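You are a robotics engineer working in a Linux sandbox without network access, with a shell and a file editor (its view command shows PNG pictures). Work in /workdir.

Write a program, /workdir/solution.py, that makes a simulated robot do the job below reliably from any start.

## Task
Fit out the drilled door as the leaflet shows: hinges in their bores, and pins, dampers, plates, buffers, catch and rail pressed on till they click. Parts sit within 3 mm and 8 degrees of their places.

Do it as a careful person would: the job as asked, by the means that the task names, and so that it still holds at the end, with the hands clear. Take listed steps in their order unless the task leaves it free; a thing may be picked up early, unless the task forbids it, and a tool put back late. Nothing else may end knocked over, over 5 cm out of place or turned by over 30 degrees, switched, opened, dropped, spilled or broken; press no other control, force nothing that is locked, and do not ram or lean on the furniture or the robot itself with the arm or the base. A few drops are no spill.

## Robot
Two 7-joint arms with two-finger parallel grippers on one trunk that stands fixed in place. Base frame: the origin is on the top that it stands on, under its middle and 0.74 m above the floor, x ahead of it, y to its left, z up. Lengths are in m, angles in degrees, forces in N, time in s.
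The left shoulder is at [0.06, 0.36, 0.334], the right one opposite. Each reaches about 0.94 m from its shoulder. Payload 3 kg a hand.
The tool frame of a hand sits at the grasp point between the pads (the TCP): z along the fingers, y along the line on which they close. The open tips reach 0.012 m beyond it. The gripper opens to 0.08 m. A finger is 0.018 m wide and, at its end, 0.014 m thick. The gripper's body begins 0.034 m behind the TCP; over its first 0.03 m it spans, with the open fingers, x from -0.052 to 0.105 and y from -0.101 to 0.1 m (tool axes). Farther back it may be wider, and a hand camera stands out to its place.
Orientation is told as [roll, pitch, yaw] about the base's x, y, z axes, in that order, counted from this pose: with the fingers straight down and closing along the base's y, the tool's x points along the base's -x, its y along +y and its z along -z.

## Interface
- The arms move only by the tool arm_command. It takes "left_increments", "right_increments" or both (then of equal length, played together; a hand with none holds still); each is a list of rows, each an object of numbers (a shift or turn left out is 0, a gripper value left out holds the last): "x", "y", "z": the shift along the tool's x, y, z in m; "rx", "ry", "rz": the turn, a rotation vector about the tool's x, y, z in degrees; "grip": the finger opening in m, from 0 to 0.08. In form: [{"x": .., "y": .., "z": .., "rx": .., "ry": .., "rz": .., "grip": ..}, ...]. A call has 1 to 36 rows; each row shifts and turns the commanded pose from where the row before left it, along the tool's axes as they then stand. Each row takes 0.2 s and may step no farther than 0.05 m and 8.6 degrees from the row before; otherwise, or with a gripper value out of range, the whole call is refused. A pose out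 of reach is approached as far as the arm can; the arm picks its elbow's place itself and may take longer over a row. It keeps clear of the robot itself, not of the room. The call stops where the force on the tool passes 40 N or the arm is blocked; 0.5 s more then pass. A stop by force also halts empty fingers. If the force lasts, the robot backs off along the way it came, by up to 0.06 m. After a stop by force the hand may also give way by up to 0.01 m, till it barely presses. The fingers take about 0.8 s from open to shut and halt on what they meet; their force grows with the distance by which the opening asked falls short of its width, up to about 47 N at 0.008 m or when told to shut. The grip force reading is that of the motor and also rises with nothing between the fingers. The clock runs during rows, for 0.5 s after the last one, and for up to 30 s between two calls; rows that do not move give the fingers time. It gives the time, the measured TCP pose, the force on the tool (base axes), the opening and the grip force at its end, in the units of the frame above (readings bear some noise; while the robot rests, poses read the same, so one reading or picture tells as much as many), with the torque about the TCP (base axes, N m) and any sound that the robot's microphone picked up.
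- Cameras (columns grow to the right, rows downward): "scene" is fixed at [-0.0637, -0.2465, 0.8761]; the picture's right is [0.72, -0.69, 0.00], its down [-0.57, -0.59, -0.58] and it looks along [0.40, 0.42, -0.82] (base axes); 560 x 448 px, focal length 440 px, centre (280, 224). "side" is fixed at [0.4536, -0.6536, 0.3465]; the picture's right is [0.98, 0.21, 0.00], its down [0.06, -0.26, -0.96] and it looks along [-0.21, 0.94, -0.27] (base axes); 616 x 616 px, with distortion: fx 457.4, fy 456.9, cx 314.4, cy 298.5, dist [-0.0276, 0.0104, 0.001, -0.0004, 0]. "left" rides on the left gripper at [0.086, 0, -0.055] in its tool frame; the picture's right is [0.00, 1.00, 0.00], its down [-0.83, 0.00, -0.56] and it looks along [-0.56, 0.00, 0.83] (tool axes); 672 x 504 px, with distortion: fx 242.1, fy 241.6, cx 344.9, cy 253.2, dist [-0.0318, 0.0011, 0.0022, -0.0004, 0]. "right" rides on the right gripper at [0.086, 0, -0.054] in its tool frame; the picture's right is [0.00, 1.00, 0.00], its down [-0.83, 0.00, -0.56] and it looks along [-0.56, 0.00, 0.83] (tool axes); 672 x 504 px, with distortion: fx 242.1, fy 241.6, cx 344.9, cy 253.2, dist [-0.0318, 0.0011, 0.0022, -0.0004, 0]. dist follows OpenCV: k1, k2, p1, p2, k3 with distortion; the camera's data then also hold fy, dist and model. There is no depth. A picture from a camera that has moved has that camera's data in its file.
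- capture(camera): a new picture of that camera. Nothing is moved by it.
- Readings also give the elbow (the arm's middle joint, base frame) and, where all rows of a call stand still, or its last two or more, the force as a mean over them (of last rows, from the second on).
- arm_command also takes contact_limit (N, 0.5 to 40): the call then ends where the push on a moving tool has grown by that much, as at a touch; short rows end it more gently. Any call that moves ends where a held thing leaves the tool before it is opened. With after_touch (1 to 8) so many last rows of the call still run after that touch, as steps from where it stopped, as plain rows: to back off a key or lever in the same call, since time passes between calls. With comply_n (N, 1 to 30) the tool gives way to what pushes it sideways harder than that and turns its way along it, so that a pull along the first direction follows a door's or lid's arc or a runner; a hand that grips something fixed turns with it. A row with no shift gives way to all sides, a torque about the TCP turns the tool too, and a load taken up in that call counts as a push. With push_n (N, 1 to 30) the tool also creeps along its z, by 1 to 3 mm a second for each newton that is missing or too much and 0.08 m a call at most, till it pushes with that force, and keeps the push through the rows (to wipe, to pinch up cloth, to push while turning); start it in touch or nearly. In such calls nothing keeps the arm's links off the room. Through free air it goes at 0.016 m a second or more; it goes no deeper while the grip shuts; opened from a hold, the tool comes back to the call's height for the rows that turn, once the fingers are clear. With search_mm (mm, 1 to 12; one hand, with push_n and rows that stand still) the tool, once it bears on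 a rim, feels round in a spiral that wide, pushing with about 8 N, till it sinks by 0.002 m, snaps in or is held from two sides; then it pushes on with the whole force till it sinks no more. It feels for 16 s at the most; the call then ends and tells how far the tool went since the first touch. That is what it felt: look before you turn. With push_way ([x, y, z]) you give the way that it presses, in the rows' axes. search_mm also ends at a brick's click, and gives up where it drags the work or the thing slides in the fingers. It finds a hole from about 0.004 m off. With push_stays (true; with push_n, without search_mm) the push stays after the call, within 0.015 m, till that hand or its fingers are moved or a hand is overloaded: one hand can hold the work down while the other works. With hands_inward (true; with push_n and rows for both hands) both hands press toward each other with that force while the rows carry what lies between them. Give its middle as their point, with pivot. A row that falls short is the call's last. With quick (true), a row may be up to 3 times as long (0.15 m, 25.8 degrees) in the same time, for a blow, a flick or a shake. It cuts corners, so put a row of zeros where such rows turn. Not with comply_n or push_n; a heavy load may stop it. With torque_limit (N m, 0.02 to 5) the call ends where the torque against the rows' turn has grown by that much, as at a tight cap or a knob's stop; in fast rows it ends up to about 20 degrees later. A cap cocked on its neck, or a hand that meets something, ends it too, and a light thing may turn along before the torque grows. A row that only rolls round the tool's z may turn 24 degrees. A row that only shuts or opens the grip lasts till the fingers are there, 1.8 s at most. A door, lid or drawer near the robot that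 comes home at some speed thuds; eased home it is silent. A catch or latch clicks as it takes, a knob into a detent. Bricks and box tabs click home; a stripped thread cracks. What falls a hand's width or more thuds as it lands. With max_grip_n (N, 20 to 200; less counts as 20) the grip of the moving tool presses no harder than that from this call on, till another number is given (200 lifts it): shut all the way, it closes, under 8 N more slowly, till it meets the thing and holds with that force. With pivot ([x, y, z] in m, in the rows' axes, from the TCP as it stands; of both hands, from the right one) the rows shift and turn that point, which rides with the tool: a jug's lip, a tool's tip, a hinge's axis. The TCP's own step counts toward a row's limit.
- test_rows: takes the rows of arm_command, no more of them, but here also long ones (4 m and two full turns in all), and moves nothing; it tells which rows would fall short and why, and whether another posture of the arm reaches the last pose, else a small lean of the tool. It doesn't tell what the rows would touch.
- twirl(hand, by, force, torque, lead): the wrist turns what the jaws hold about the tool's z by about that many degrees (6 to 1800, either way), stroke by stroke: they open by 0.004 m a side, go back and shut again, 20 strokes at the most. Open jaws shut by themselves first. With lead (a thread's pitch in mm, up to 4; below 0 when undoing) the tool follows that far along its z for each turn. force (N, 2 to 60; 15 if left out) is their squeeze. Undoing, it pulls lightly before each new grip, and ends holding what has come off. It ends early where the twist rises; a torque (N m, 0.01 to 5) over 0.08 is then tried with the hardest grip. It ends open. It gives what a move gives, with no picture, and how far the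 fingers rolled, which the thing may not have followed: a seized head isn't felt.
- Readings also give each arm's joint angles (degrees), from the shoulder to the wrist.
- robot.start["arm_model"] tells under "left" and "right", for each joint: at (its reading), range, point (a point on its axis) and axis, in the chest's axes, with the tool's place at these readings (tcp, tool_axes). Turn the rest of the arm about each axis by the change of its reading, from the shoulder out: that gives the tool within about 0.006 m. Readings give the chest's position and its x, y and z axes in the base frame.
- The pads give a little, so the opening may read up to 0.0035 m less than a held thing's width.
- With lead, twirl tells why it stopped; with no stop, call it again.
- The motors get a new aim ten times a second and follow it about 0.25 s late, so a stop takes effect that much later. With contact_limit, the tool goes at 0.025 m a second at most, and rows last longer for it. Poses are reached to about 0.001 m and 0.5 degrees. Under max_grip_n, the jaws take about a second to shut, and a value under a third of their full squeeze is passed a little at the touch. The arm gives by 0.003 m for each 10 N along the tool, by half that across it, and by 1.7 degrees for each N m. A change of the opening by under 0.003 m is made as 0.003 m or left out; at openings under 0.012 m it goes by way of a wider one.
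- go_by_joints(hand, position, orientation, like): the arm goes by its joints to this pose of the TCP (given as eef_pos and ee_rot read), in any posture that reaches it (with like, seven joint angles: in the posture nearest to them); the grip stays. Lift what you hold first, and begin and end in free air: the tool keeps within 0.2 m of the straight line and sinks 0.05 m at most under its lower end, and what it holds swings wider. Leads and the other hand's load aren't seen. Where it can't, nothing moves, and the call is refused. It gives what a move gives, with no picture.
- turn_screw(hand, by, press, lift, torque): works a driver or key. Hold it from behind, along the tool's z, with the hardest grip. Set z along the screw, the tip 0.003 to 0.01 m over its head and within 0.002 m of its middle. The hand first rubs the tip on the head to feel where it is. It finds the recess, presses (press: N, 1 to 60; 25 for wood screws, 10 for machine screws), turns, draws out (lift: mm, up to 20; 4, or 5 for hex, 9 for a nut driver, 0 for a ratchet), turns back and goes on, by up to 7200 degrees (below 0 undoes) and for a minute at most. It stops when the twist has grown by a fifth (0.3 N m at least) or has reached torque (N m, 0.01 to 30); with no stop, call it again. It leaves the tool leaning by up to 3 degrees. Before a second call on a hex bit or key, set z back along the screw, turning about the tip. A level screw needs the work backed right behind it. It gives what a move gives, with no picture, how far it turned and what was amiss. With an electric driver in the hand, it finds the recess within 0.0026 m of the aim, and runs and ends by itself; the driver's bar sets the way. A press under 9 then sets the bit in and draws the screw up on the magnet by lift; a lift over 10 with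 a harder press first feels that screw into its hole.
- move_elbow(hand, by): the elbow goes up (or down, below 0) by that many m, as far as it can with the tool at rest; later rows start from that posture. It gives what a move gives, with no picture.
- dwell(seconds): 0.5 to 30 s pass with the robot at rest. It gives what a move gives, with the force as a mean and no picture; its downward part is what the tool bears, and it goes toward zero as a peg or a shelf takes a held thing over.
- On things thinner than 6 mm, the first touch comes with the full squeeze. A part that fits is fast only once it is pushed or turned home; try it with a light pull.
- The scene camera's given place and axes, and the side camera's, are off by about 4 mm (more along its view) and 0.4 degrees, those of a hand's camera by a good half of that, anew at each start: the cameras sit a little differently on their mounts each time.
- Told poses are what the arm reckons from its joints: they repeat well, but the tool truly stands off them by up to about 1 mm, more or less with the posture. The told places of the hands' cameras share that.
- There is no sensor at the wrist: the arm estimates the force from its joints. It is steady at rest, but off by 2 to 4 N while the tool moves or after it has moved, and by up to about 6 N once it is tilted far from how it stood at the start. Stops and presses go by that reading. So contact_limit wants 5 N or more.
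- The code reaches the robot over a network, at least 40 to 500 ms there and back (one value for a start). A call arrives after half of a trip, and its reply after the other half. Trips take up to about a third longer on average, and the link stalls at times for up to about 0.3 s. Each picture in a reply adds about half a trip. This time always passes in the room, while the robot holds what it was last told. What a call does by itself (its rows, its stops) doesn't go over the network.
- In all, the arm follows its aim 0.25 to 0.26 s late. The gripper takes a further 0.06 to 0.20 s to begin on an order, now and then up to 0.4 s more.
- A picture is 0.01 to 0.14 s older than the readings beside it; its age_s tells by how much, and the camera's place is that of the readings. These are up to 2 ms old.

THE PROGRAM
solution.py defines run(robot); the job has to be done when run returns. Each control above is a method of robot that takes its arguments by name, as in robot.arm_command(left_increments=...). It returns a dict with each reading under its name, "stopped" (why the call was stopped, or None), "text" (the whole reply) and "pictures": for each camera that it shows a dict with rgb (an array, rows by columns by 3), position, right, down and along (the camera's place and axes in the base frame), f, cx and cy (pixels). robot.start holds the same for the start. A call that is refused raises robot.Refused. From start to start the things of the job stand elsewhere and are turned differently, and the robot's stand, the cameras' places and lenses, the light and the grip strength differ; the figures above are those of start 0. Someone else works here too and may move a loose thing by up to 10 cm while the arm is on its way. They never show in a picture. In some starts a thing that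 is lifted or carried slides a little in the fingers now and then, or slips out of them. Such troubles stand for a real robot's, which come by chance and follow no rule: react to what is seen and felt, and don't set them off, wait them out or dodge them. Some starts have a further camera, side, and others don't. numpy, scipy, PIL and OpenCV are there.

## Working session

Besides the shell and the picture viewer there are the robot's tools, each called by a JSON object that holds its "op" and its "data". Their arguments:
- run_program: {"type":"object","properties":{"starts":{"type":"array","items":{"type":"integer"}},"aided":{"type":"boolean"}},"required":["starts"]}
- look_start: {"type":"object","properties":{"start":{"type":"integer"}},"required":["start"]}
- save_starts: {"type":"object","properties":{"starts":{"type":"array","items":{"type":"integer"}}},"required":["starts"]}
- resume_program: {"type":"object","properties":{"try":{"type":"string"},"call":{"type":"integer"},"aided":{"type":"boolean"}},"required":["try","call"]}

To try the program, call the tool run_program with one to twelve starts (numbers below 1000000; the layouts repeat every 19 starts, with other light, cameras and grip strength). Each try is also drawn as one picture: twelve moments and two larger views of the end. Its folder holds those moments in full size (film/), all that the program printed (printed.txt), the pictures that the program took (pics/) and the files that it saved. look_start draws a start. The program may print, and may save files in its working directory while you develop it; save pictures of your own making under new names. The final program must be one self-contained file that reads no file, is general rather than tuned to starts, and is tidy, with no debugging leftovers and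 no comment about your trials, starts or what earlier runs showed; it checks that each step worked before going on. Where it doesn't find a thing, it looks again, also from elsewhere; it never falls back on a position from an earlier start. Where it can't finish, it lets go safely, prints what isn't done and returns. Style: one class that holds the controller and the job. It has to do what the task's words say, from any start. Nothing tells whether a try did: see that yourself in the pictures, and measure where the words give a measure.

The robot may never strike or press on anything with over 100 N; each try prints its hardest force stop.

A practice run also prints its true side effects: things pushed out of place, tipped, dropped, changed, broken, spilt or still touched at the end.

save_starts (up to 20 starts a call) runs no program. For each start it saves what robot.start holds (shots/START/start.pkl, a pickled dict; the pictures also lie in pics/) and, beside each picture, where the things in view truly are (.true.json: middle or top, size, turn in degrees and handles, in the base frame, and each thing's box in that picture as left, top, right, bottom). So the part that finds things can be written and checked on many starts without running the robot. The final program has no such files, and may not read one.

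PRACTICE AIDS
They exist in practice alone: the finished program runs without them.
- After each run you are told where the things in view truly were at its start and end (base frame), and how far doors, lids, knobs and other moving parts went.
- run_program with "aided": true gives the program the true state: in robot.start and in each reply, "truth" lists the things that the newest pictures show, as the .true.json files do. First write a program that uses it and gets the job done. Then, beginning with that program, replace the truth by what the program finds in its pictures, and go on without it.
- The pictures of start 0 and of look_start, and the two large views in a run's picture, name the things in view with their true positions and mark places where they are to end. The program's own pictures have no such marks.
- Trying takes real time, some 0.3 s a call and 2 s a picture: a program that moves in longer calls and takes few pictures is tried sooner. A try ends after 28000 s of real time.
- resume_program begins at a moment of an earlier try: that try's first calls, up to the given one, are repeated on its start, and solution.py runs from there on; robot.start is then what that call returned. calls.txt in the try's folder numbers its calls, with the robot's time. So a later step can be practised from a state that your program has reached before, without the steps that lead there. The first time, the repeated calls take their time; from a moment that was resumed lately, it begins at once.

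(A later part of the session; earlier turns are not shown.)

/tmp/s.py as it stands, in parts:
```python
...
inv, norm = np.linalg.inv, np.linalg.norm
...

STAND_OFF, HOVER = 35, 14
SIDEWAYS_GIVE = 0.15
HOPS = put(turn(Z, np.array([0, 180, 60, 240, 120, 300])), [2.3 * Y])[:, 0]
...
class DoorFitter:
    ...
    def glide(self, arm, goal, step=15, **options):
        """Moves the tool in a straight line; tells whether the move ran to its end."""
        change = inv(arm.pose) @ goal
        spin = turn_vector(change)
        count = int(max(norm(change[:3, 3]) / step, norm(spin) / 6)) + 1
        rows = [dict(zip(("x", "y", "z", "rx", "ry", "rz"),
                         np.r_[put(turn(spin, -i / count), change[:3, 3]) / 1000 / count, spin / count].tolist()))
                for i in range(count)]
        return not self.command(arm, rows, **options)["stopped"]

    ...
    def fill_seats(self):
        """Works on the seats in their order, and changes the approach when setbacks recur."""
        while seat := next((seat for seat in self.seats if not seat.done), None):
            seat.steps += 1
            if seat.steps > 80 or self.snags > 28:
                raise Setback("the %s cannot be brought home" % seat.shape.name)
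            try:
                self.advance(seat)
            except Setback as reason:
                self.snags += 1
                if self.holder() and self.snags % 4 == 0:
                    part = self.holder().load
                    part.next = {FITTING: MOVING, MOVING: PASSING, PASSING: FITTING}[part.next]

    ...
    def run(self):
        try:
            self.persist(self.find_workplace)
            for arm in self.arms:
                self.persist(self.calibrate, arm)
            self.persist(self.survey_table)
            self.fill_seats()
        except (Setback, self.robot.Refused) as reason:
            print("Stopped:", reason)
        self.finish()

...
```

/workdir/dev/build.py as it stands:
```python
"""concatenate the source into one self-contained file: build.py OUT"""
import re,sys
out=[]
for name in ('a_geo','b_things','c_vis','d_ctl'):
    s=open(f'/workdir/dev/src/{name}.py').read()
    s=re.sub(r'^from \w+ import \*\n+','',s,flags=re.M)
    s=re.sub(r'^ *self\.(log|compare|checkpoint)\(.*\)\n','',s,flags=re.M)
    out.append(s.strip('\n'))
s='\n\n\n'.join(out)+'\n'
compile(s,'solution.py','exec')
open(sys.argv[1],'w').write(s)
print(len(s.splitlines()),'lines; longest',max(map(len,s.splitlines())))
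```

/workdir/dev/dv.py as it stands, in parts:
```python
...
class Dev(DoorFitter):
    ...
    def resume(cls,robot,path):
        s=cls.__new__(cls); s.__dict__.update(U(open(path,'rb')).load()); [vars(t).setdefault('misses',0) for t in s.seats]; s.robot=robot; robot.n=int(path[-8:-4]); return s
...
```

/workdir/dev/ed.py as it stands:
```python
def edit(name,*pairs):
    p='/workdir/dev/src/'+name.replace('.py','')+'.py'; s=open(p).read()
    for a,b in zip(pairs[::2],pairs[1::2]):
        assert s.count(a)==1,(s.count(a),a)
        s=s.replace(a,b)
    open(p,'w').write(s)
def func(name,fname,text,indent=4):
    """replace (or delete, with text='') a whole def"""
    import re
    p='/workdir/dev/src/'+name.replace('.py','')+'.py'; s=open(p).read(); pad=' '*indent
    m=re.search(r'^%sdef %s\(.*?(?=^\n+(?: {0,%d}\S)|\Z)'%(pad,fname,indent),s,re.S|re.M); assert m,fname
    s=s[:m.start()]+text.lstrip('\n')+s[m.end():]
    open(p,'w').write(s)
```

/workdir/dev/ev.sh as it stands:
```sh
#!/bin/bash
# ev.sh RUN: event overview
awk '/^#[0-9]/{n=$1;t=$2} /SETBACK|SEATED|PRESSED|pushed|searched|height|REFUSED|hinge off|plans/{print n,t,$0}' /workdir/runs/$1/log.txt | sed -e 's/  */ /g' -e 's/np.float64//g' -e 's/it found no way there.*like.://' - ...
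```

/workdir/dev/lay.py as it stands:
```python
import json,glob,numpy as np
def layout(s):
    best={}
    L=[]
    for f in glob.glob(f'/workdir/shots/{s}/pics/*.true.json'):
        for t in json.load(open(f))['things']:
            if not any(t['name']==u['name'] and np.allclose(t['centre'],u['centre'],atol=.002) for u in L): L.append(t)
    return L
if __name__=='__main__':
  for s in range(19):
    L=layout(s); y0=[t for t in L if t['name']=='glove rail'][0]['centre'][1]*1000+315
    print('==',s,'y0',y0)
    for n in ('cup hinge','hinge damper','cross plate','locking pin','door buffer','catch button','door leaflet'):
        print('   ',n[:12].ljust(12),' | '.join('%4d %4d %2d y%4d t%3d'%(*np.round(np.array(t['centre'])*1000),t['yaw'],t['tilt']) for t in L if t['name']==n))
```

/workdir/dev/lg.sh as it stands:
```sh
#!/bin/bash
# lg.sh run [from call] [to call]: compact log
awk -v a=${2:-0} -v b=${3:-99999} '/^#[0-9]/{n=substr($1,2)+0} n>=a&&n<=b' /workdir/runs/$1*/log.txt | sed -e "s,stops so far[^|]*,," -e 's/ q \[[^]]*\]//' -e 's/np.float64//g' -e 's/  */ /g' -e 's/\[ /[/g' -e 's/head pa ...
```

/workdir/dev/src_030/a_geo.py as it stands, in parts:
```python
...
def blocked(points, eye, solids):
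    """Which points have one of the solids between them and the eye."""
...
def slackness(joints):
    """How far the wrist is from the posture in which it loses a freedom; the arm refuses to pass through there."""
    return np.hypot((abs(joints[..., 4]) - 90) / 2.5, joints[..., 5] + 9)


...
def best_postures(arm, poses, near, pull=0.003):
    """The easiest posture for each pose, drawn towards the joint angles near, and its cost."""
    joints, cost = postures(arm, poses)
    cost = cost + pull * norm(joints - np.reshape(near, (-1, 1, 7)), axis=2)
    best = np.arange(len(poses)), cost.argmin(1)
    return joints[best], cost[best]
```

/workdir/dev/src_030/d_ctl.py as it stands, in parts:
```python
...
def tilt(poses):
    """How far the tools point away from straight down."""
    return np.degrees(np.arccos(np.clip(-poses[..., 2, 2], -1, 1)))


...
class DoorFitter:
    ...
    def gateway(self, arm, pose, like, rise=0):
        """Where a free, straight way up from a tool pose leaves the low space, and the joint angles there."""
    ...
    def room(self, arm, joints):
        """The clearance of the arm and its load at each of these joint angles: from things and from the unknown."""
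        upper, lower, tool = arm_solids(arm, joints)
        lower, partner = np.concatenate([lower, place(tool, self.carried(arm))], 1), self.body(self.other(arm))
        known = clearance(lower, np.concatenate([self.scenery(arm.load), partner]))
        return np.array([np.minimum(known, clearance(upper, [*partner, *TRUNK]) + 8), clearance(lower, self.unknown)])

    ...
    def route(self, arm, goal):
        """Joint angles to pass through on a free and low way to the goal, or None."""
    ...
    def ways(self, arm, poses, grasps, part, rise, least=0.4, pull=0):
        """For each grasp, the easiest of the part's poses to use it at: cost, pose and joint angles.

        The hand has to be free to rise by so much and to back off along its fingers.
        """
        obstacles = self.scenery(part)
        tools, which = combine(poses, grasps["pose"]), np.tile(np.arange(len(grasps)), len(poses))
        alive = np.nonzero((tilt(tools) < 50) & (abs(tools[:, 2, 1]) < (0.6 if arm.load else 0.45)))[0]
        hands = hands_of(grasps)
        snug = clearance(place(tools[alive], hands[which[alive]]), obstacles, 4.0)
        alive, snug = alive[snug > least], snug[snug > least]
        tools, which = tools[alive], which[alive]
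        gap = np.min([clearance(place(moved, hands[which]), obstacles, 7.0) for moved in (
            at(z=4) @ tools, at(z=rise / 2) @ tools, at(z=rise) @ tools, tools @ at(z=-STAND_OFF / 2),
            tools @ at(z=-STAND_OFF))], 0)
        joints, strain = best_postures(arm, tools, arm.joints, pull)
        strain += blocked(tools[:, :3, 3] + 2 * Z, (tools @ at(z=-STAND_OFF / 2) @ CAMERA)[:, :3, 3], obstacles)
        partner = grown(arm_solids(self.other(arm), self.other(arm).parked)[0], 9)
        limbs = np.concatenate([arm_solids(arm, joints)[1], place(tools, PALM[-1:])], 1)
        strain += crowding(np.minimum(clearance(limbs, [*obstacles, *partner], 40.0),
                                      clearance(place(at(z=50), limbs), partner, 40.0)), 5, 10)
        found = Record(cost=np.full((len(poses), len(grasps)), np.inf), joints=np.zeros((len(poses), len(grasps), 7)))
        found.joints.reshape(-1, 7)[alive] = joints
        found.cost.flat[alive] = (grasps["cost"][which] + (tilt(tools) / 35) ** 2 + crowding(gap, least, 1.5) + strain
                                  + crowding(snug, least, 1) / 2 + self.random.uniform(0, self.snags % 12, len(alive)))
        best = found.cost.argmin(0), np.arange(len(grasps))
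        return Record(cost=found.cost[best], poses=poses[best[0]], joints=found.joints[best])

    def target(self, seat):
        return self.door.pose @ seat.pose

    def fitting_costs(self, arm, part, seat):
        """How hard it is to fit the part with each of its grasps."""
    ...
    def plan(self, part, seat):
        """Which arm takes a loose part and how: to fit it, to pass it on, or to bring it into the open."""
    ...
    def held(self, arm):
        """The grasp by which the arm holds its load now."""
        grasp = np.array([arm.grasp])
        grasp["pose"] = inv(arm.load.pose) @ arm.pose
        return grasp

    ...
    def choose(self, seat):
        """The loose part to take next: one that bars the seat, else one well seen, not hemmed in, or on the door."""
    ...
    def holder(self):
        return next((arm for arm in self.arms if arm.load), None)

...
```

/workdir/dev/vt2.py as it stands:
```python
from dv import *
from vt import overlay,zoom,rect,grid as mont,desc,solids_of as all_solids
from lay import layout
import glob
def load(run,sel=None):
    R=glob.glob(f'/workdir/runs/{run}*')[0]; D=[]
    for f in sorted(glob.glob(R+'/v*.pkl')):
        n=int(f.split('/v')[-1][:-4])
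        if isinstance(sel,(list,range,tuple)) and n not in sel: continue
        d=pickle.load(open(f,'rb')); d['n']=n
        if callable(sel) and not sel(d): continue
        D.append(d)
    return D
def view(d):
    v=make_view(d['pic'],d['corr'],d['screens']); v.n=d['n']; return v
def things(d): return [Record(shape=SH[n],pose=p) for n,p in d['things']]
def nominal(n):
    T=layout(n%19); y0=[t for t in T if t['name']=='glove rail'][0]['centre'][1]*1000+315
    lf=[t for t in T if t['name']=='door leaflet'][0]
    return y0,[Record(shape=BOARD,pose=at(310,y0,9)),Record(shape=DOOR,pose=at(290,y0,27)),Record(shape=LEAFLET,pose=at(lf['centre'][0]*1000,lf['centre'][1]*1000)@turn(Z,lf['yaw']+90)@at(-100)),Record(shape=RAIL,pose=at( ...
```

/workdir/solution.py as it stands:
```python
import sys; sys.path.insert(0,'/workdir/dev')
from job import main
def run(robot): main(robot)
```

```bash
cd /workdir/dev; W=210 ./lg.sh 030_start68 712 812 | grep -v "view\|CHECKPOINT\|capture" | cut -c1-210 | head -90
```

```text
#712 t1337 R [0.1 -0.3 13.6] x7 {cl: 6} -> [319.3 187.4 42.7] [0.1 0. 109.4] F [-0.9 1.3 -0.5] gap 11.0 
 reached [-0.4 0.1 -0.4] [-0.1 -0.1 0.1]
#713 t1338 R [0 0 0] x1 [0.0] -> [319.2 187.3 42.5] [-0.1 0.4 109.4] F [-2.5 2.7 -1.4] gap 3.3 
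#714 t1340 R [0.2 -0.1 -30. ] x6 -> [319.5 187.2 72.2] [-0.1 0.4 109.4] F [-2.1 0.8 -2.2] gap 3.3 
 load buffer 1 [25.6 22.5 11.8] [-0. 0. 1.5] 6 [-0.2 0.5 0.7] [0.2 0.1 -0. ]
#716 t1342 R [0.2 -0.1 -35. ] x2 -> [318.8 187.4 107.6] [-0.1 0.5 109.4] F [-4. 2. -2.5] gap 3.3 
#717 t1344 R J err [0.2 -0.7 0.3] dq 2 -> [311.2 85.5 116.4] [25.6 -10.9 94.8] F [-1.4 1.2 -2.4] gap 3.3 
#718 t1346 R J err [0.4 -0.5 -0. ] dq 2 -> [299. 43.4 156.9] [47.4 -31.6 69.9] F [-2.1 3.9 -0.8] gap 3.3 
#719 t1348 R J err [0.4 -0.5 -0. ] dq 9 -> [344.7 13.3 213.3] [69. -54. 27.8] F [-1.5 4.2 -3.7] gap 3.3 
#720 t1350 L J err [0.3 -0.7 -0.4] dq 0 -> [487.3 366.6 334.3] [-6.2 5.5 28.4] F [-0.1 1.5 0.4] gap 79.6 
#721 t1352 L J err [0.5 0.6 0.4] dq 0 -> [404.6 50.5 285.8] [-9. 15.8 12.3] F [1.6 0.3 -0.7] gap 79.6 
#723 t1356 L J err [0.3 -0.8 -0.4] dq 3 -> [472.2 165.9 279.9] [-23.2 11.3 -15.1] F [-0.3 -0.3 0.6] gap 79.6 
#724 t1358 L J err [-0.1 -0.2 -0.5] dq 9 -> [410.7 29.4 254.4] [-18.5 -23.7 -90.4] F [1.1 0.8 1.5] gap 79.6 
 load buffer 2 [43.8 39.8 10.1] [-1.1 1. -1.5] 0 [-1.2 1.2 -1. ] [1.1 0.2 -0.7]
#726 t1361 L [0 0 0] x1 [20.8] -> [410.9 29.3 254.7] [-18.5 -23.6 -90.3] F [1. 0.9 1.5] gap 20.9 
#727 t1363 L J err [-0. -0.5 -0.2] dq 1 -> [396.6 44.6 266.5] [-23.1 -26.7 -71.8] F [1.4 -1.7 1.1] gap 20.9 
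#728 t1365 L J err [-0.2 -0.6 0.5] dq 2 -> [365.9 52.4 257.3] [-40.4 -26.1 -48.9] F [1.4 -1.2 0.9] gap 20.9 
 refit buffer [0.1 -0.1 0. ] [0. -0. -0.1] 31.15 88.42
#730 t1366 L [0.3 0.6 21. ] x2 -> [360.4 38.8 241.7] [-40.3 -26.5 -49.1] F [1.8 0.1 1.8] gap 20.9 
#731 t1368 L [-0.6 -0.5 13.6] x7 {cl: 6} -> [356.8 29. 233.8] [-40.7 -26.2 -48.8] F [1.3 0.2 2. ] gap 20.9 
 reached [-0.4 -0.5 -0.6] [0.1 -0.1 -0.2]
#732 t1370 L [0 0 0] x1 [0.0] -> [357. 29.2 233.7] [-40.7 -26.2 -48.8] F [1.4 -0.2 2.3] gap 12.1 
#733 t1371 R [0 0 0] x1 [10.8] -> [344.4 13.4 213.1] [68.9 -53.9 27.9] F [-1. 5.1 -4.1] gap 11.2 
#734 t1372 R [0. 0. -35.] x3 -> [351. -20.6 220.4] [68.9 -53.9 27.9] F [-1.4 4.2 -2.8] gap 11.2 
#735 t1375 R J err [0.7 -1. -0.4] dq 0 -> [453.2 -295.2 278.4] [45.4 -14.2 16.9] F [-3.8 3.7 -0.9] gap 11.2 
#736 t1377 R J err [-0. -0.6 -0.2] dq 1 -> [335.3 -636.1 381.1] [0.2 0.3 -44.9] F [-4.3 -1.4 -1.7] gap 11.2 
 SETBACK no free way for the left arm
 SETBACK no free way for the left arm
 SETBACK no free way for the left arm
 SETBACK no free way for the left arm
#737 t1380 L J err [-0.6 -0.1 -0.3] dq 3 -> [338.5 107.8 158.1] [-9.9 -24.9 -132.2] F [0.8 -0.8 1.1] gap 12.1 
#738 t1382 L J err [-0.1 0.3 -0.5] dq 2 -> [326.3 185.6 117.2] [-0.1 -30. 149.8] F [-1. 0.9 0.7] gap 12.1 
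#739 t1384 L [9.4 -4.2 49.8] x4 -> [313.6 197.3 70.1] [-0.1 -30. 150.4] F [0.2 2.1 0.2] gap 12.1 
#740 t1388 L [10.4 -0.5 17.9] x21 {cl: 5} -> [314. 196.6 53.5] [0. -30.1 149.9] F [-0.9 2.3 0.1] gap 12.1 | row 18 (left hand): TOUCH
#741 t1389 L [-0.3 0. -0.5] x1 -> [313.6 197.4 54.2] [0.5 -30.2 149.6] F [-0.9 1.9 0.1] gap 12.3 
#742 t1391 L [0 0 0] x1 [19.8] -> [313.4 197.3 53.9] [0.5 -30.2 149.6] F [-0.9 1.8 0.2] gap 19.4 
#743 t1392 L [-0. -0. -35.] x3 -> [328.6 188.6 83.9] [0.5 -30.2 149.6] F [-1.2 2.4 -2.1] gap 19.4 
#744 t1393 L [-15.6 0.2 -26.9] x3 -> [328.5 188.5 115.3] [0.5 -30.2 149.6] F [-0.2 2.5 -2.8] gap 19.4 
#745 t1395 L [0 0 0] x1 [80.0] -> [328.6 188.5 115.3] [0.5 -30.2 149.6] F [-0.3 2.6 -2.8] gap 80.1 
#746 t1397 L J err [-0.3 -0.5 0. ] dq 1 -> [315.6 188.4 157.2] [-17.2 -23.6 167.7] F [0.3 3.7 -2.9] gap 80.1 
#748 t1402 L J err [-0.4 -0.4 -0.6] dq 7 -> [332.3 202.5 113.2] [8.7 21. -14.5] F [-0.7 2.3 0.2] gap 80.1 
#750 t1407 L J err [-0.5 -0.3 0.6] dq 0 -> [330.8 190. 142. ] [-17.2 -24.7 -98.8] F [-1.2 -0.8 0.3] gap 80.1 
 inspect buffer buffer 63.87 1.0 [311.9 198.8 36.5]
 TRUTH buffer [313. 197. 37.] yaw 105.0 tilt 0 mine-true [-1.1 1.8 -0.5] my tilt 0 yaw -90
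 plans buffer [('l', 'F', 11.2), ('l', 'M', 38.6), ('r', 'M', 38.0)]
#752 t1411 L [0 0 0] x1 [20.8] -> [330.8 190. 141.9] [-17.3 -24.7 -98.8] F [-1. -0.8 0.4] gap 20.9 
#753 t1413 L J err [-0.2 -0.6 0. ] dq 3 -> [334.8 192.1 106.9] [-0.1 -29.9 -180. ] F [-0.6 1.1 0.1] gap 20.9 
#754 t1414 L [6.7 -6.6 23.5] x2 -> [329. 198.6 83.3] [-0.1 -29.9 179.9] F [-0.3 0.5 0. ] gap 20.9 
 refit buffer [-0.7 -0.2 0.2] [0. -0. 0.] 52.75 94.59
#756 t1416 L [-0.8 0. 21.3] x2 -> [316.7 199.2 64.6] [0.2 -30.2 -179.9] F [0.9 0.9 0.4] gap 20.9 
#757 t1417 L [0.5 0.6 -1. ] x1 -> [318.7 198.7 65.7] [0.2 -30.2 -179.9] F [-0.4 0.8 -0.6] gap 20.9 
#758 t1418 L [-0.7 0.1 0.9] x1 -> [317.1 198.6 65.7] [-0.2 -29.8 179.8] F [1.1 0.7 -0.4] gap 20.9 
#759 t1420 L [0.7 0. 14.1] x8 {cl: 6} -> [310.5 198.2 53. ] [-0.2 -29.8 -179.7] F [1. 1. 0.5] gap 20.9 
 reached [-0.1 0.4 0.2] [0. 0.2 -0.3]
#760 t1422 L [0 0 0] x1 [0.0] -> [310.8 198.3 52.4] [-0.2 -29.8 -179.7] F [0.7 1.4 0.5] gap 13.2 
#761 t1424 L [-14.9 -0.1 -26. ] x6 -> [310.1 198.3 81.7] [-0.2 -29.8 -179.7] F [-0.6 1.2 -2.6] gap 13.2 
 SETBACK no free way for the left arm
 SETBACK no free way for the left arm
 SETBACK no free way for the left arm
 SETBACK no free way for the left arm
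#762 t1425 L [-18. -13.4 -31.6] x2 -> [310.2 211.7 119. ] [-0.2 -29.8 -179.7] F [0.5 0. -2.6] gap 13.2 
#763 t1427 L J err [0.2 -0.2 0.2] dq 1 -> [313.9 167.4 117.1] [0.3 -29.8 164.9] F [-0.9 3. -0.5] gap 13.2 
#764 t1428 L [23.9 -0.3 42.2] x4 -> [313.7 167.9 68.6] [-0.2 -29.7 165.2] F [-0.7 1.6 1.3] gap 13.2 
#765 t1433 L [10. 0.3 17.3] x20 {cl: 5} -> [313.5 168.5 51.9] [-0.2 -29.8 165.2] F [-0.3 1.1 1.2] gap 13.2 | row 18 (left hand): TOUCH
#766 t1434 L [-0.3 -0. -0.5] x1 -> [313.4 168.5 52.9] [-0.2 -29.7 165.3] F [-0.6 1.6 0.5] gap 13.2 
#767 t1435 L [0 0 0] x1 [20.7] -> [313.4 168.6 53. ] [0.3 -30. 165. ] F [-0.6 1.3 -0.2] gap 21.1 
#768 t1436 L [-0. 0. -35.] x3 -> [330.5 162.8 83.7] [0.3 -29.9 165. ] F [-0.8 1.6 -2.1] gap 21.1 
#769 t1438 L [-15.6 0.1 -27.1] x3 -> [330. 163.1 113.9] [0.3 -29.9 165. ] F [-0.7 1.5 -2.9] gap 21.1 
#770 t1439 L [0 0 0] x1 [80.0] -> [330.2 163. 113.8] [0.3 -30. 164.6] F [-0.8 1.7 -2.5] gap 79.6 
#771 t1440 L J err [-0.6 -0.2 -0.3] dq 3 -> [316. 206. 137.8] [-18.5 -21.8 153.5] F [0.4 1.5 -2. ] gap 79.6 
#773 t1444 L J err [-0.1 0.2 0.1] dq 0 -> [257.3 111.2 117.3] [-12. 10.8 -104.9] F [1. 2.9 -0.6] gap 79.6 
#775 t1447 L J err [0. -0.6 0.4] dq 4 -> [315.3 207.1 130.3] [-13.7 -24.6 -117. ] F [-0.8 -1.1 -0.7] gap 79.6 
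 inspect buffer buffer 62.31 1.0 [314.6 168.9 36.6]
 TRUTH buffer [316. 168. 37.] yaw 90.0 tilt 0 mine-true [-1.4 0.9 -0.4] my tilt 0 yaw -90
 plans buffer [('l', 'F', 11.2), ('l', 'M', 48.2), ('r', 'M', 48.0)]
#777 t1452 L [0 0 0] x1 [20.8] -> [315.3 207. 130.2] [-13.8 -24.5 -116.9] F [-1. -1.1 -0.7] gap 20.7 
#778 t1454 L J err [0.1 -0.4 0.1] dq 2 -> [331.7 168.5 107. ] [-0.1 -30.1 179.8] F [-0.8 1.9 -0.1] gap 20.7 
#779 t1455 L [11.8 -0.3 20.5] x2 -> [331.3 169.1 82.7] [0.2 -29.9 179.8] F [-0.2 0.6 1.7] gap 20.7 
 refit buffer [-0.6 0.1 0.1] [-0. 0. -0.] 52.4 94.56
#781 t1457 L [-0.6 0.1 20.5] x2 -> [320.5 169.1 65.9] [0.2 -29.8 179.8] F [0.4 0.9 1. ] gap 20.7 
#782 t1459 L [0.4 0.1 14.6] x8 {cl: 6} -> [312.9 169. 52.9] [-0.2 -30.2 180. ] F [0.7 2.1 1.3] gap 20.7 
 reached [-0.5 0. 0.5] [0.2 -0.2 -0.1]
#783 t1460 L [0 0 0] x1 [0.0] -> [313. 168.8 53. ] [-0.2 -30.2 -179.7] F [0.6 2.2 1.2] gap 13.0 
#784 t1462 L [-15.1 -0.1 -25.9] x6 -> [313. 169.4 82.7] [-0.2 -30.2 -179.7] F [-0.2 1. -0.8] gap 13.0 
 SETBACK no free way for the left arm
 SETBACK no free way for the left arm
 SETBACK no free way for the left arm
 SETBACK no free way for the left arm
#785 t1464 L [-6.7 -0.1 -37. ] x2 -> [326.2 169.5 118.9] [-0.2 -30.2 -179.6] F [-0.7 1.3 -0.6] gap 13.0 
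#786 t1466 L J err [0.1 -0.1 -0.5] dq 4 -> [313.4 197.1 116.3] [0.1 -30.1 -165.3] F [0.6 -0.5 0.2] gap 13.0 
```

```bash
cd /workdir/dev; ls ../runs/030_start68/ck07*; W=170 ./lg.sh 030_start68 798 864 | grep -v "view\|CHECKPOINT\|capture" | cut -c1-170 | tail -22; cat > x21.py <<'E'
from vt2 import *
import sys
class Rb: 
    n=0; truth=None
    def log(s,*a): print(*a)
c=Dev.resume(Rb(),'/workdir/runs/030_start68/ck%s.pkl'%sys.argv[1]); c.save=False
arm=c.holder(); seat=next(s for s in c.seats if not s.done); part=arm.load; form=seat.shape
print(arm.name,arm.joints,'refused',np.round(arm.refused),arm.balks,c.snags)
for k in range(4):
    way=c.ways(arm,c.target(seat)@form.symmetry,c.held(arm),part,form.travel+HOVER,-1)
    pose=at(z=form.travel+HOVER)@way.poses[0]@inv(part.pose)@arm.pose
    joints,cost=best_postures(arm,pose[None],way.joints[0],.1)
    g,entry=c.gateway(arm,pose,joints[0])
    goal=joints[0] if entry is None else entry
    print(way.cost,pose[:3,3].round(),tilt(pose).round(),way.joints[0].round(),joints[0].round(),cost,g[:3,3].round(),goal.round(),c.room(arm,goal[None]).T,slackness(goal))
    wo,j=c.gateway(arm,arm.pose,arm.joints); q0=arm.joints
    if j is not None: arm.joints=j
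    r=c.route(arm,goal); print('   route',None if r is None else np.round(r)); arm.joints=q0
E
python3 x21.py 0761
```

```text
../runs/030_start68/ck0714.pkl
../runs/030_start68/ck0734.pkl
../runs/030_start68/ck0736.pkl
../runs/030_start68/ck0743.pkl
../runs/030_start68/ck0761.pkl
../runs/030_start68/ck0768.pkl
../runs/030_start68/ck0784.pkl
../runs/030_start68/ck0791.pkl
../runs/030_start68/ck0799.pkl
#850 t1587 L J err [0.4 -0.3 0.5] dq 1 -> [386.4 117.6 270.6] [-60.3 -33.6 -31.2] F [1. -3.6 0.5] gap 12.8 
#851 t1590 L J err [-0.5 -0.4 -0.2] dq 1 -> [373.6 198.6 265.9] [-62. -3.1 -30.5] F [1.3 -2.9 1.5] gap 12.8 
#852 t1592 L J err [-0.3 -0.7 -0.2] dq 3 -> [348.1 317.4 222.5] [-49.5 33.7 -23.3] F [0.6 -2.3 1.1] gap 12.8 
#853 t1594 L J err [-0.2 -0.3 -0.2] dq 3 -> [255.4 304.2 127.9] [-35.1 54.7 -19.1] F [0. 0.7 -0.2] gap 12.8 
#854 t1596 L J err [-0.1 -0.2 0.2] dq 4 -> [244.8 352.2 117. ] [0.4 45.2 0.2] F [-1.2 1. -0.9] gap 12.8 
 load buffer 1 [35.8 45.8 21.8] [-2.1 0. 0. ] 0 [-1.1 1.1 -0.3] [0.6 -2.1 0. ]
 TRUTH buffer [243. 352. 100.] yaw 73.0 tilt 1 mine-true [-1.1 1.3 0.5] my tilt 2 yaw -195
#856 t1598 L [-6.9 -0.6 64.5] x5 -> [203.5 351.3 67. ] [-1.4 46.7 -1.1] F [0. 2.6 0.1] gap 12.8 
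 refit door [0. 0.7 0.7] [0. 0. 0.] 223.99 233.62
 refit buffer [-0.3 0.2 -0.1] [0.2 0.3 -0. ] 24.6 81.82
 TRUTH buffer [200. 351. 50.] yaw 73.0 tilt 2 mine-true [-0.2 1.2 0.5] my tilt 0 yaw -195
#858 t1599 L [-5.7 1. 5.6] x1 -> [202.7 352.6 58.8] [-1.4 46.9 -1.2] F [-0.5 1.7 0.1] gap 12.8 
#859 t1600 L [-0.3 -0.4 -0.6] x1 -> [203.4 352. 58.6] [-1.4 47. -1.2] F [-1.1 2.1 -0.6] gap 12.8 
#860 t1603 L [-11.5 0.5 10.6] x8 {cl: 8} -> [203.4 352.3 46.5] [-1.4 47. -1.2] F [-0.3 1.3 2.5] gap 12.8 | row 8 (left hand): TOUCH
 height 1.57 of 9.1
#861 t1605 L [0. 0. 0.] x8 {'push_n': 26, 'push_way': [-0.73, 0.02, 0.68]} -> [203.6 352.1 44.9] [-1.5 47.5 -1.2] F [-5.3 -3. 26.1] gap 12.8 heard: snap | 
 pushed -0.0 [-0.1 -0.2] 1
#862 t1607 L [0 0 0] x1 [20.3] -> [203.7 352. 44.8] [-1.3 47.5 -1.1] F [-0.1 1.8 1. ] gap 19.8 
#863 t1608 L [-0. -0. -35.] x3 -> [230. 352.9 64. ] [-1.3 46.7 -1.1] F [-1.8 1.9 -1.2] gap 19.8 
 refit door [0.2 -0.1 -0.1] [0. -0. -0.] 267.6 275.38
 TRUTH buffer [201. 351. 28.] yaw 74.0 tilt 0 mine-true [-1. 2.1 0.3] my tilt 0 yaw -90
 SEATED buffer True
left [ -19.2    7.4   44.7  156.2   10.6   46.  -162.4] refused [[ -86.  -25.   55.  162.  114.   15. -133.]
 [ -64.   -2.   35.  157.  110.   -7. -134.]
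 [ -29.   -1.   14.  153.   75.    4.  -86.]
 [ -48.    2.    8.  147.  146.   20. -175.]
 [ -35.    2.   16.  155.   92.   20. -109.]
 [ 100.   13.  -91.  156.   98.   20.  -80.]] 0 4
[8.6] [199. 353.  67.] 30.0 [ 14.  30.  15. 154. 148. -30.  17.] [ 155.   16. -127.  184.    4.   34. -205.] [inf] [237. 285. 140.] [  92.   16.  -45.  152.  -12.   86. -193.] [[ 20.  -35.5]] 99.55611199092968
   route [[   2.  -10.   -3.  155.   12.   69. -169.]
 [  92.   16.  -45.  152.  -12.   86. -193.]]
[11.4] [199. 352.  67.] 30.0 [ -11.   30.   -6.  151. -160.  -29.   -7.] [ 110.   41.  -90.  177.   68.   67. -205.] [inf] [261. 339. 135.] [  90.   31.  -84.  154.   30.   87. -175.] [[20.  -3.2]] 98.89439452191701
   route [[  98.   -6.  -78.  146.  -14.   73. -163.]
 [  90.   31.  -84.  154.   30.   87. -175.]]
[9.] [199. 353.  67.] 30.0 [ 14.  30.  15. 154. 148. -30.  17.] [ 155.   16. -127.  184.    4.   34. -205.] [inf] [217. 292. 137.] [ 105.  -24.  -85.  160.  -23.   81. -187.] [[20.  -0.3]] 93.88243846098982
   route [[ 105.  -24.  -85.  160.  -23.   81. -187.]]
[11.] [199. 352.  67.] 30.0 [ -11.   30.   -6.  151. -160.  -29.   -7.] [ 110.   41.  -90.  177.   68.   67. -205.] [inf] [255. 350. 129.] [ 103.   46.  -92.  160.   41.   85. -169.] [[19.1  4. ]] 95.58078877436013
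   route [[  55.   -1.  -36.  138.   25.   81. -163.]
 [ 100.   39. -101.  147.   28.   92. -163.]
 [ 103.   46.  -92.  160.   41.   85. -169.]]
```

```bash
cd /workdir/dev; cat > e1.py <<'E'
from ed import *
edit('d_ctl','''        joints, strain = best_postures(arm, tools, arm.joints, pull)
        strain += blocked(''','''        joints, strain = best_postures(arm, tools, arm.joints, pull)
        for moved in at(z=rise) @ tools, tools @ at(z=-STAND_OFF):
            strain = np.clip(best_postures(arm, moved, joints, 0.02)[1] - 2, strain, strain + 12)
        strain += blocked(''')
E
python3 e1.py; python3 x21.py 0761 | grep -v "^ *\[.*\]$" | cut -c1-220;  cat > x22.py <<'E'
from vt2 import *
import sys,time
class Rb: 
    n=0; truth=None
    def log(s,*a): print(*a)
for ck in sys.argv[2:]:
    c=Dev.resume(Rb(),'/workdir/runs/%s/ck%s.pkl'%(sys.argv[1],ck)); c.save=False; c.snags=0
    seat=next(s for s in c.seats if not s.done); part=c.choose(seat); t=time.time()
    p=c.plan(part,seat); print(time.time()-t,p.arm.name,p.use,p.cost)
    for arm in c.arms: print(np.sort(c.fitting_costs(arm,part,seat))[:12].round(1))
E
python3 x22.py 030_start68 0743 0660 0128; ls ../runs/030_start68/ck* | head -8
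```

```text
left [ -19.2    7.4   44.7  156.2   10.6   46.  -162.4] refused [[ -86.  -25.   55.  162.  114.   15. -133.]
 [ 100.   13.  -91.  156.   98.   20.  -80.]] 0 4
[32.6] [199. 353.  67.] 30.0 [ 14.  30.  15. 154. 148. -30.  17.] [ 155.   16. -127.  184.    4.   34. -205.] [inf] [237. 285. 140.] [  92.   16.  -45.  152.  -12.   86. -193.] [[ 20.  -35.5]] 99.55611199092968
   route [[   2.  -10.   -3.  155.   12.   69. -169.]
[35.4] [199. 352.  67.] 30.0 [ -11.   30.   -6.  151. -160.  -29.   -7.] [ 110.   41.  -90.  177.   68.   67. -205.] [inf] [261. 339. 135.] [  90.   31.  -84.  154.   30.   87. -175.] [[20.  -3.2]] 98.89439452191701
   route [[  98.   -6.  -78.  146.  -14.   73. -163.]
[33.] [199. 353.  67.] 30.0 [ 14.  30.  15. 154. 148. -30.  17.] [ 155.   16. -127.  184.    4.   34. -205.] [inf] [217. 292. 137.] [ 105.  -24.  -85.  160.  -23.   81. -187.] [[20.  -0.3]] 93.88243846098982
   route [[ 105.  -24.  -85.  160.  -23.   81. -187.]]
[35.] [199. 352.  67.] 30.0 [ -11.   30.   -6.  151. -160.  -29.   -7.] [ 110.   41.  -90.  177.   68.   67. -205.] [inf] [255. 350. 129.] [ 103.   46.  -92.  160.   41.   85. -169.] [[19.1  4. ]] 95.58078877436013
   route [[  55.   -1.  -36.  138.   25.   81. -163.]
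    plans buffer [('l', 'F', 11.5), ('l', 'M', 38.7), ('r', 'M', 38.0)]
2.356250762939453 left 2 11.549222531430582
[ 7.   7.  32.7 32.7  inf  inf  inf  inf  inf  inf  inf  inf]
[inf inf inf inf inf inf inf inf inf inf inf inf]
../runs/030_start68/ck0071.pkl
../runs/030_start68/ck0087.pkl
../runs/030_start68/ck0097.pkl
../runs/030_start68/ck0116.pkl
../runs/030_start68/ck0129.pkl
../runs/030_start68/ck0146.pkl
../runs/030_start68/ck0164.pkl
../runs/030_start68/ck0175.pklTraceback (most recent call last):
  File "/workdir/dev/x22.py", line 7, in <module>
    c=Dev.resume(Rb(),'/workdir/runs/%s/ck%s.pkl'%(sys.argv[1],ck)); c.save=False; c.snags=0
  File "/workdir/dev/dv.py", line 36, in resume
    s=cls.__new__(cls); s.__dict__.update(U(open(path,'rb')).load()); [vars(t).setdefault('misses',0) for t in s.seats]; s.robot=robot; robot.n=int(path[-8:-4]); return s
                                            ~~~~^^^^^^^^^^^
FileNotFoundError: [Errno 2] No such file or directory: '/workdir/runs/030_start68/ck0660.pkl'
```

```bash
cd /workdir/dev; for r in 72 73 74; do echo == $r; W=150 ./ev.sh 030_start$r | grep -B2 -A1 SETBACK | sed 's/#- go_by_joints //' | cut -c1-150; done | head -80
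```

```text
== 72
 plan hinge; height 0.4 of 12; pushed 0.4 [ 0.4 -0.1] 0;#99 t206 SEATED hinge True
 plan hinge; height -0.41 of 12; pushed -0.41 [ 0.4 -0.1] 0;#127 t247 SEATED hinge True
 plan pin;#147 t278 SETBACK the fingers do not close on the pin
 plan pin; plan pin; height 12.72 of 12.3; searched 5.64 [-0.5 -2.8]; pushed 0.23 [-0.2 -1.4] 1;#246 t445 SEATED pin True
--
 plan damper;#450 t783 REFUSED [135.968, 37.832, -94.782, 156.638, 38.023, 44.483, 95.0]}
 height 1.6 of 48; pushed 0.18 [ 0.3 -0.2] 1;#461 t803 SEATED damper True
#504 t887 SETBACK no damper within reach
 plan damper;#514 t923 SETBACK no free way for the left arm
 plan damper;#533 t956 SETBACK no free way for the left arm
 plan damper;#546 t991 SETBACK no free way for the left arm
 plan damper;#559 t1025 SETBACK no free way for the left arm
#597 t1101 SETBACK no damper within reach
 plan damper; plan damper; height 1.92 of 48; pushed 0.24 [ 1. -0.5] 1;#681 t1260 SEATED damper True
== 73
 plan hinge; height 0.06 of 12; pushed 0.06 [ 0.3 -0.1] 0;#99 t207 SEATED hinge True
 plan hinge;#114 t231 SETBACK the hinge has been moved
#123 t243 SETBACK the hinge is not where it was
 plan hinge;#153 t290 SETBACK the hinge has slipped away
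 plan hinge; height 0.35 of 12; pushed 0.35 [ 0.3 -0.1] 0;#211 t385 SEATED hinge True
--
#547 t898 REFUSED [49.599, -25.95, -74.124, 159.567, -111.384, 16.255, -122.5]}
#547 t898 REFUSED [44.064, -2.748, -59.111, 154.863, -108.913, -2.37, -111.0]}
#547 t898 SETBACK no free way for the left arm
#549 t902 REFUSED [16.179, -7.139, -12.609, 160.364, -47.782, 5.65, -84.133]}
--
 plan plate;#605 t991 REFUSED [33.152, -25.249, -28.924, 141.493, -116.936, 10.971, -91.333]}
#605 t991 REFUSED [8.084, -0.703, 0.53, 138.409, -105.814, -2.087, -71.333]}
#605 t991 SETBACK no free way for the left arm
#607 t995 REFUSED [20.135, 2.913, 1.074, 130.931, -78.641, 7.451, -81.1]}
 height 1.62 of 26; pushed -0.08 [ 2.5 -0.4] 1;#621 t1014 SEATED plate True
 plan buffer;#642 t1050 SETBACK the hand does not get where it should
#648 t1059 REFUSED [83.985, -93.241, -71.443, 169.893, -71.232, 107.581, 29.0]}
 plan buffer; height 0.11 of 9.1; pushed -1.59 [-0. -0.] 1;#702 t1141 SEATED buffer True
 plan buffer; plan buffer; height 1.49 of 9.1; pushed -0.5 [-0.3 -0.9] 1;#783 t1262 SEATED buffer True
#824 t1336 SETBACK no catch within reach
 plan catch; plan catch; height 1.53 of 12; pushed 0.23 [0.1 0.3] 1;#885 t1451 SEATED catch True
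== 74
 plan pin; plan pin; height 10.24 of 12.3; pushed 0.66 [ 0.8 -0.3] 1;#405 t717 SEATED pin True
 plan pin; plan pin; height 5.55 of 12.3; pushed 0.06 [ 0.5 -0.9] 1;#488 t858 SEATED pin True
 plan damper;#501 t878 SETBACK the damper has been moved
 plan damper;#526 t925 SETBACK the hand does not get where it should
#534 t938 SETBACK the damper is not where it was
 plan damper; height 2.23 of 48; pushed 0.93 [ 0.5 -0. ] 1;#581 t1022 SEATED damper True
--
 plan plate; plan plate; height -0.47 of 26; pushed -0.97 [1.4 0.8] 0;#771 t1340 SEATED plate False
#784 t1362 PRESSED plate -1.14 0 False
#795 t1382 SETBACK the plate does not click
 plan plate; height 2.63 of 26; pushed 1.04 [ 3.2 -0.1] 1;#857 t1499 SEATED plate True
```

```bash
cd /workdir/dev; W=190 ./lg.sh 030_start72 461 625 | grep -E "found|inspect|TRUTH|plans|SETBACK|REFUSED|reached|refit damper" | cut -c1-190 | head -60; ls ../runs/030_start72/ck05*
```

```text
 TRUTH damper [381. 200. 48.] yaw -90.0 tilt 1 mine-true [-1.5 -0.8 0.5] my tilt 0 yaw -90
 found damper [147.9 448.2 18. ] 109.26
 found plate [244.3 475.3 21.2] 97.66
 found plate [220. 382.8 20.5] 62.51
 found rail [309.3 -219.6 39.6] 0
 found buffer [425. -42.1 17. ] 52.92
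 found catch [260.4 -277.4 21.2] 48.15
 found buffer [507. -152.6 7.3] 46.32
 SETBACK no damper within reach
 view 115 fetch/inspect/examine/close_views
 view 116 fetch/inspect/examine/close_views
 view 117 fetch/inspect/examine/close_views
 inspect damper damper 118.94 0.87 [148.4 448.4 19. ]
 TRUTH damper [149. 449. 18.] yaw -48.0 tilt 30 mine-true [-0.6 -0.6 1. ] my tilt 29 yaw -40
 plans damper [('l', 'M', 26.9), ('l', 'M', 27.5)]
 SETBACK no free way for the left arm
 view 118 fetch/inspect/examine/close_views
 view 119 fetch/inspect/examine/close_views
 view 120 fetch/inspect/examine/close_views
 inspect damper damper 119.03 0.87 [148.4 448.5 19.4]
 TRUTH damper [149. 449. 18.] yaw -48.0 tilt 30 mine-true [-0.6 -0.5 1.4] my tilt 29 yaw -40
 plans damper [('l', 'M', 26.3), ('l', 'M', 27.8)]
 SETBACK no free way for the left arm
 view 121 fetch/inspect/examine/close_views
 view 122 fetch/inspect/examine/close_views
 view 123 fetch/inspect/examine/close_views
 inspect damper damper 127.72 0.88 [148.2 449.2 17.7]
 TRUTH damper [149. 449. 18.] yaw -48.0 tilt 30 mine-true [-0.8 0.2 -0.3] my tilt 29 yaw -40
 plans damper [('l', 'M', 27.7), ('l', 'M', 28.2), ('l', 'M', 27.9), ('l', 'D', 30.7), ('l', 'D', 31.5), ('l', 'D', 31.7)]
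 SETBACK no free way for the left arm
 view 124 fetch/inspect/examine/close_views
 view 125 fetch/inspect/examine/close_views
 view 126 fetch/inspect/examine/close_views
 inspect damper damper 142.08 0.87 [148. 448.6 18.6]
 TRUTH damper [149. 449. 18.] yaw -48.0 tilt 30 mine-true [-1. -0.4 0.6] my tilt 30 yaw -40
 plans damper [('l', 'M', 28.7), ('l', 'M', 27.9), ('l', 'M', 27.9), ('l', 'D', 29.6), ('l', 'D', 28.9), ('l', 'D', 28.8)]
 SETBACK no free way for the left arm
 found plate [243.9 474.9 20.9] 122.39
 found plate [219.9 383.8 19.2] 78.63
 found damper [148.7 448.5 17.8] 55.71
 found rail [309.5 -219.6 39.6] 0
 found buffer [506.9 -151.8 7.3] 45.89
 found buffer [424.5 -41.6 18. ] 45.56
 found catch [261.1 -277.7 21.3] 33.73
 SETBACK no damper within reach
 view 141 fetch/inspect/examine/close_views
 view 142 fetch/inspect/examine/close_views
 view 143 fetch/inspect/examine/close_views
 inspect damper damper 114.43 0.87 [148.1 448.4 18.1]
 TRUTH damper [149. 449. 18.] yaw -48.0 tilt 30 mine-true [-0.9 -0.6 0.1] my tilt 30 yaw -40
 plans damper [('l', 'M', 28.5), ('l', 'M', 29.1), ('l', 'M', 29.3)]
 refit damper [-0.8 -0.4 0.6] [0.1 -0.1 -0.5] 68.95 164.21
 reached [0.5 -0.9 -0.1] [0.1 -0. -0.1]
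../runs/030_start72/ck0505.pkl
../runs/030_start72/ck0514.pkl
../runs/030_start72/ck0533.pkl
../runs/030_start72/ck0546.pkl
../runs/030_start72/ck0559.pkl
../runs/030_start72/ck0598.pkl
```

```bash
cd /workdir/dev; cat > x23.py <<'E'
from vt2 import *
import sys,time
class Rb: 
    n=0; truth=None
    def log(s,*a): print(*a)
for ck in sys.argv[2:]:
  c=Dev.resume(Rb(),'/workdir/runs/%s/ck%s.pkl'%(sys.argv[1],ck)); c.save=False; c.snags=0
  seat=next(s for s in c.seats if not s.done); part=c.choose(seat)
  for k in range(2):
    p=c.plan(part,seat); arm=p.arm; arm.opening=p.grasp['opening']
    pose=part.pose@p.grasp['pose']@at(z=-STAND_OFF)
    joints,cost=best_postures(arm,pose[None],p.joints,.1)
    g,entry=c.gateway(arm,pose,joints[0])
    goal=joints[0] if entry is None else entry
    print(p.use,pose[:3,3].round(),tilt(pose).round(),p.joints.round(),joints[0].round(),cost.round(1),'gate',g[:3,3].round(),entry is not None,goal.round(),c.room(arm,goal[None]).T.round(),slackness(goal).round())
    r=c.route(arm,goal); print('   route',None if r is None else len(r))
E
python3 x23.py 030_start72 0514 0533 0546 | cut -c1-250
```

```text
    plans damper [('l', 'M', 28.6), ('l', 'M', 28.8), ('l', 'M', 29.8)]
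0 [162. 480.  57.] 43.0 [ 45.  63. -67. 164.  71.  88. 107.] [ 45.  65. -74. 162.  66.  92. 107.] [5.8] gate [184. 529. 122.] True [ 42.  67. -87. 155.  53.  99. 107.] [[20.  4.]] 109.0
   route 3
    plans damper [('l', 'M', 28.6), ('l', 'M', 29.2), ('l', 'M', 28.5)]
0 [172. 474.  47.] 47.0 [ 45.  56. -61. 162.  62.  77. -61.] [ 48.  59. -68. 159.  58.  83. -61.] [3.3] gate [189. 491. 111.] True [ 53.  51. -84. 159.  43.  86. -55.] [[20.  2.]] 97.0
   route 2
    plans damper [('l', 'M', 28.5), ('l', 'M', 28.4), ('l', 'M', 29.0), ('l', 'D', 54.5), ('l', 'D', 55.0), ('l', 'D', 55.0)]
0 [171. 475.  48.] 48.0 [ 41.  52. -60. 162.  59.  74. -61.] [ 44.  55. -68. 159.  55.  81. -61.] [3.1] gate [188. 492. 112.] True [ 51.  48. -84. 159.  41.  85. -55.] [[20.  3.]] 96.0
   route 2
    plans damper [('l', 'M', 28.5), ('l', 'M', 28.4), ('l', 'M', 28.4), ('l', 'D', 54.3), ('l', 'D', 54.1), ('l', 'D', 56.0)]
0 [172. 475.  47.] 48.0 [ 43.  54. -61. 162.  60.  76. -61.] [ 46.  57. -68. 159.  56.  82. -61.] [3.2] gate [189. 491. 112.] True [ 52.  49. -84. 159.  42.  85. -55.] [[20.  3.]] 96.0
   route 2
    plans damper [('l', 'M', 29.7), ('l', 'M', 28.8), ('l', 'M', 29.4), ('l', 'D', 50.5), ('l', 'D', 50.3), ('l', 'D', 50.7)]
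0 [169. 474.  48.] 48.0 [ 49.  63. -62. 161.  65.  84. -67.] [ 49.  65. -69. 159.  60.  89. -67.] [3.3] gate [186. 491. 112.] True [ 53.  56. -83. 159.  45.  90. -61.] [[20.  3.]] 100.0
   route 2
    plans damper [('l', 'M', 29.7), ('l', 'M', 29.5), ('l', 'M', 29.0), ('l', 'D', 51.0), ('l', 'D', 49.9), ('l', 'D', 50.4)]
0 [169. 476.  47.] 48.0 [ 40.  52. -60. 162.  60.  75. -61.] [ 42.  55. -68. 159.  56.  81. -61.] [3.1] gate [186. 493. 112.] True [ 49.  48. -84. 159.  42.  86. -55.] [[20.  3.]] 97.0
   route 2
```

```bash
cd /workdir/dev; grep -h "REFUSED" ../runs/0{27,29,30}_start*/log.txt | grep -v go_by_joints | head -3; cat > e1.py <<'E'
from ed import *
edit('d_ctl','''        count = int(max(norm(change[:3, 3]) / step, norm(spin) / 6)) + 1
''','''        count = min(int(max(norm(change[:3, 3]) / step, norm(spin) / 6)) + 1, MOST_ROWS)
''','''STAND_OFF, HOVER = 35, 14
''','''MOST_ROWS = 36
STAND_OFF, HOVER = 35, 14
''','''            except Setback as reason:
                self.snags += 1''','''            except (Setback, self.robot.Refused) as reason:
                self.snags += 1''')
E
python3 e1.py; python3 build.py /tmp/s.py; python3 -m pyflakes /tmp/s.py 2>&1 | head; cat > lint.py <<'E'
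import ast,sys,re
s=open(sys.argv[1]).read(); t=ast.parse(s)
for f in ast.walk(t):
    if isinstance(f,ast.FunctionDef):
        st={n.id for n in ast.walk(f) if isinstance(n,ast.Name) and isinstance(n.ctx,ast.Store)}|{h.name for h in ast.walk(f) if isinstance(h,ast.ExceptHandler) and h.name}|{a.arg for a in f.args.args}
        ld={n.id for n in ast.walk(f) if isinstance(n,ast.Name) and isinstance(n.ctx,ast.Load)}
        u=st-ld-{'_','self'}
        if u: print(f.name,'unused',u)
        if len(re.findall(r'\b%s\b'%f.name,s))<2: print('unused function',f.name)
for n in t.body:
    if isinstance(n,ast.Assign):
        for x in ast.walk(n.targets[0]):
            if isinstance(x,ast.Name) and len(re.findall(r'\b%s\b'%x.id,s))<2: print('unused const',x.id)
for i,l in enumerate(s.splitlines(),1):
    if len(l)>120: print(i,len(l),l.strip()[:50])
print([l.strip() for l in s.splitlines() if '#' in l and '----' not in l])
E
python3 lint.py /tmp/s.py
```

```text
1800 lines; longest 131
python3.13: No module named pyflakes
discover unused {'peak'}
unused function __init__
fill_seats unused {'reason'}
170 121 lower = [place(fore, [cylinder(65, 60, 384, shift(
209 121 q1, q2, q3 = np.degrees([np.arctan2(upper[..., 1, 
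415 125 (at(-15, 0, 10.5), 17, PASSING), (at(-6.5, 0, 4.5)
421 123 pinches=[(at(-2.5, 0, 18.5), 21.5, FITTING), (at(1
449 123 axes = Rotation.from_matrix(np.transpose([picture[
752 122 for forms, score, least in zip(kinds, np.moveaxis(
814 121 self.fixed += [cylinder(66, 0, 280, foot), cylinde
989 122 toll = np.minimum(10 * strain_of(arm, nodes), 200)
1347 131 limbs = [np.concatenate(arm_solids(arm, joints[j])
1362 123 leeway = (clearance(moved, self.fixed[1:], 120.0) 
1513 123 scores = sweep(form, poses, shifts, views, screens
1517 123 ratings = np.array([rating(form, pose, views, scre
1552 121 poses = at(330, 50 * arm.side, 170) @ turn(X, -45 
1579 126 free = clearance(place(shift(spots), [cylinder(for
1580 129 spot = spots[(free - np.arange(len(spots)) + self.
['# The rail is fitted with the hand leaning aside and its camera above the bar, so that it sees a post.']
```

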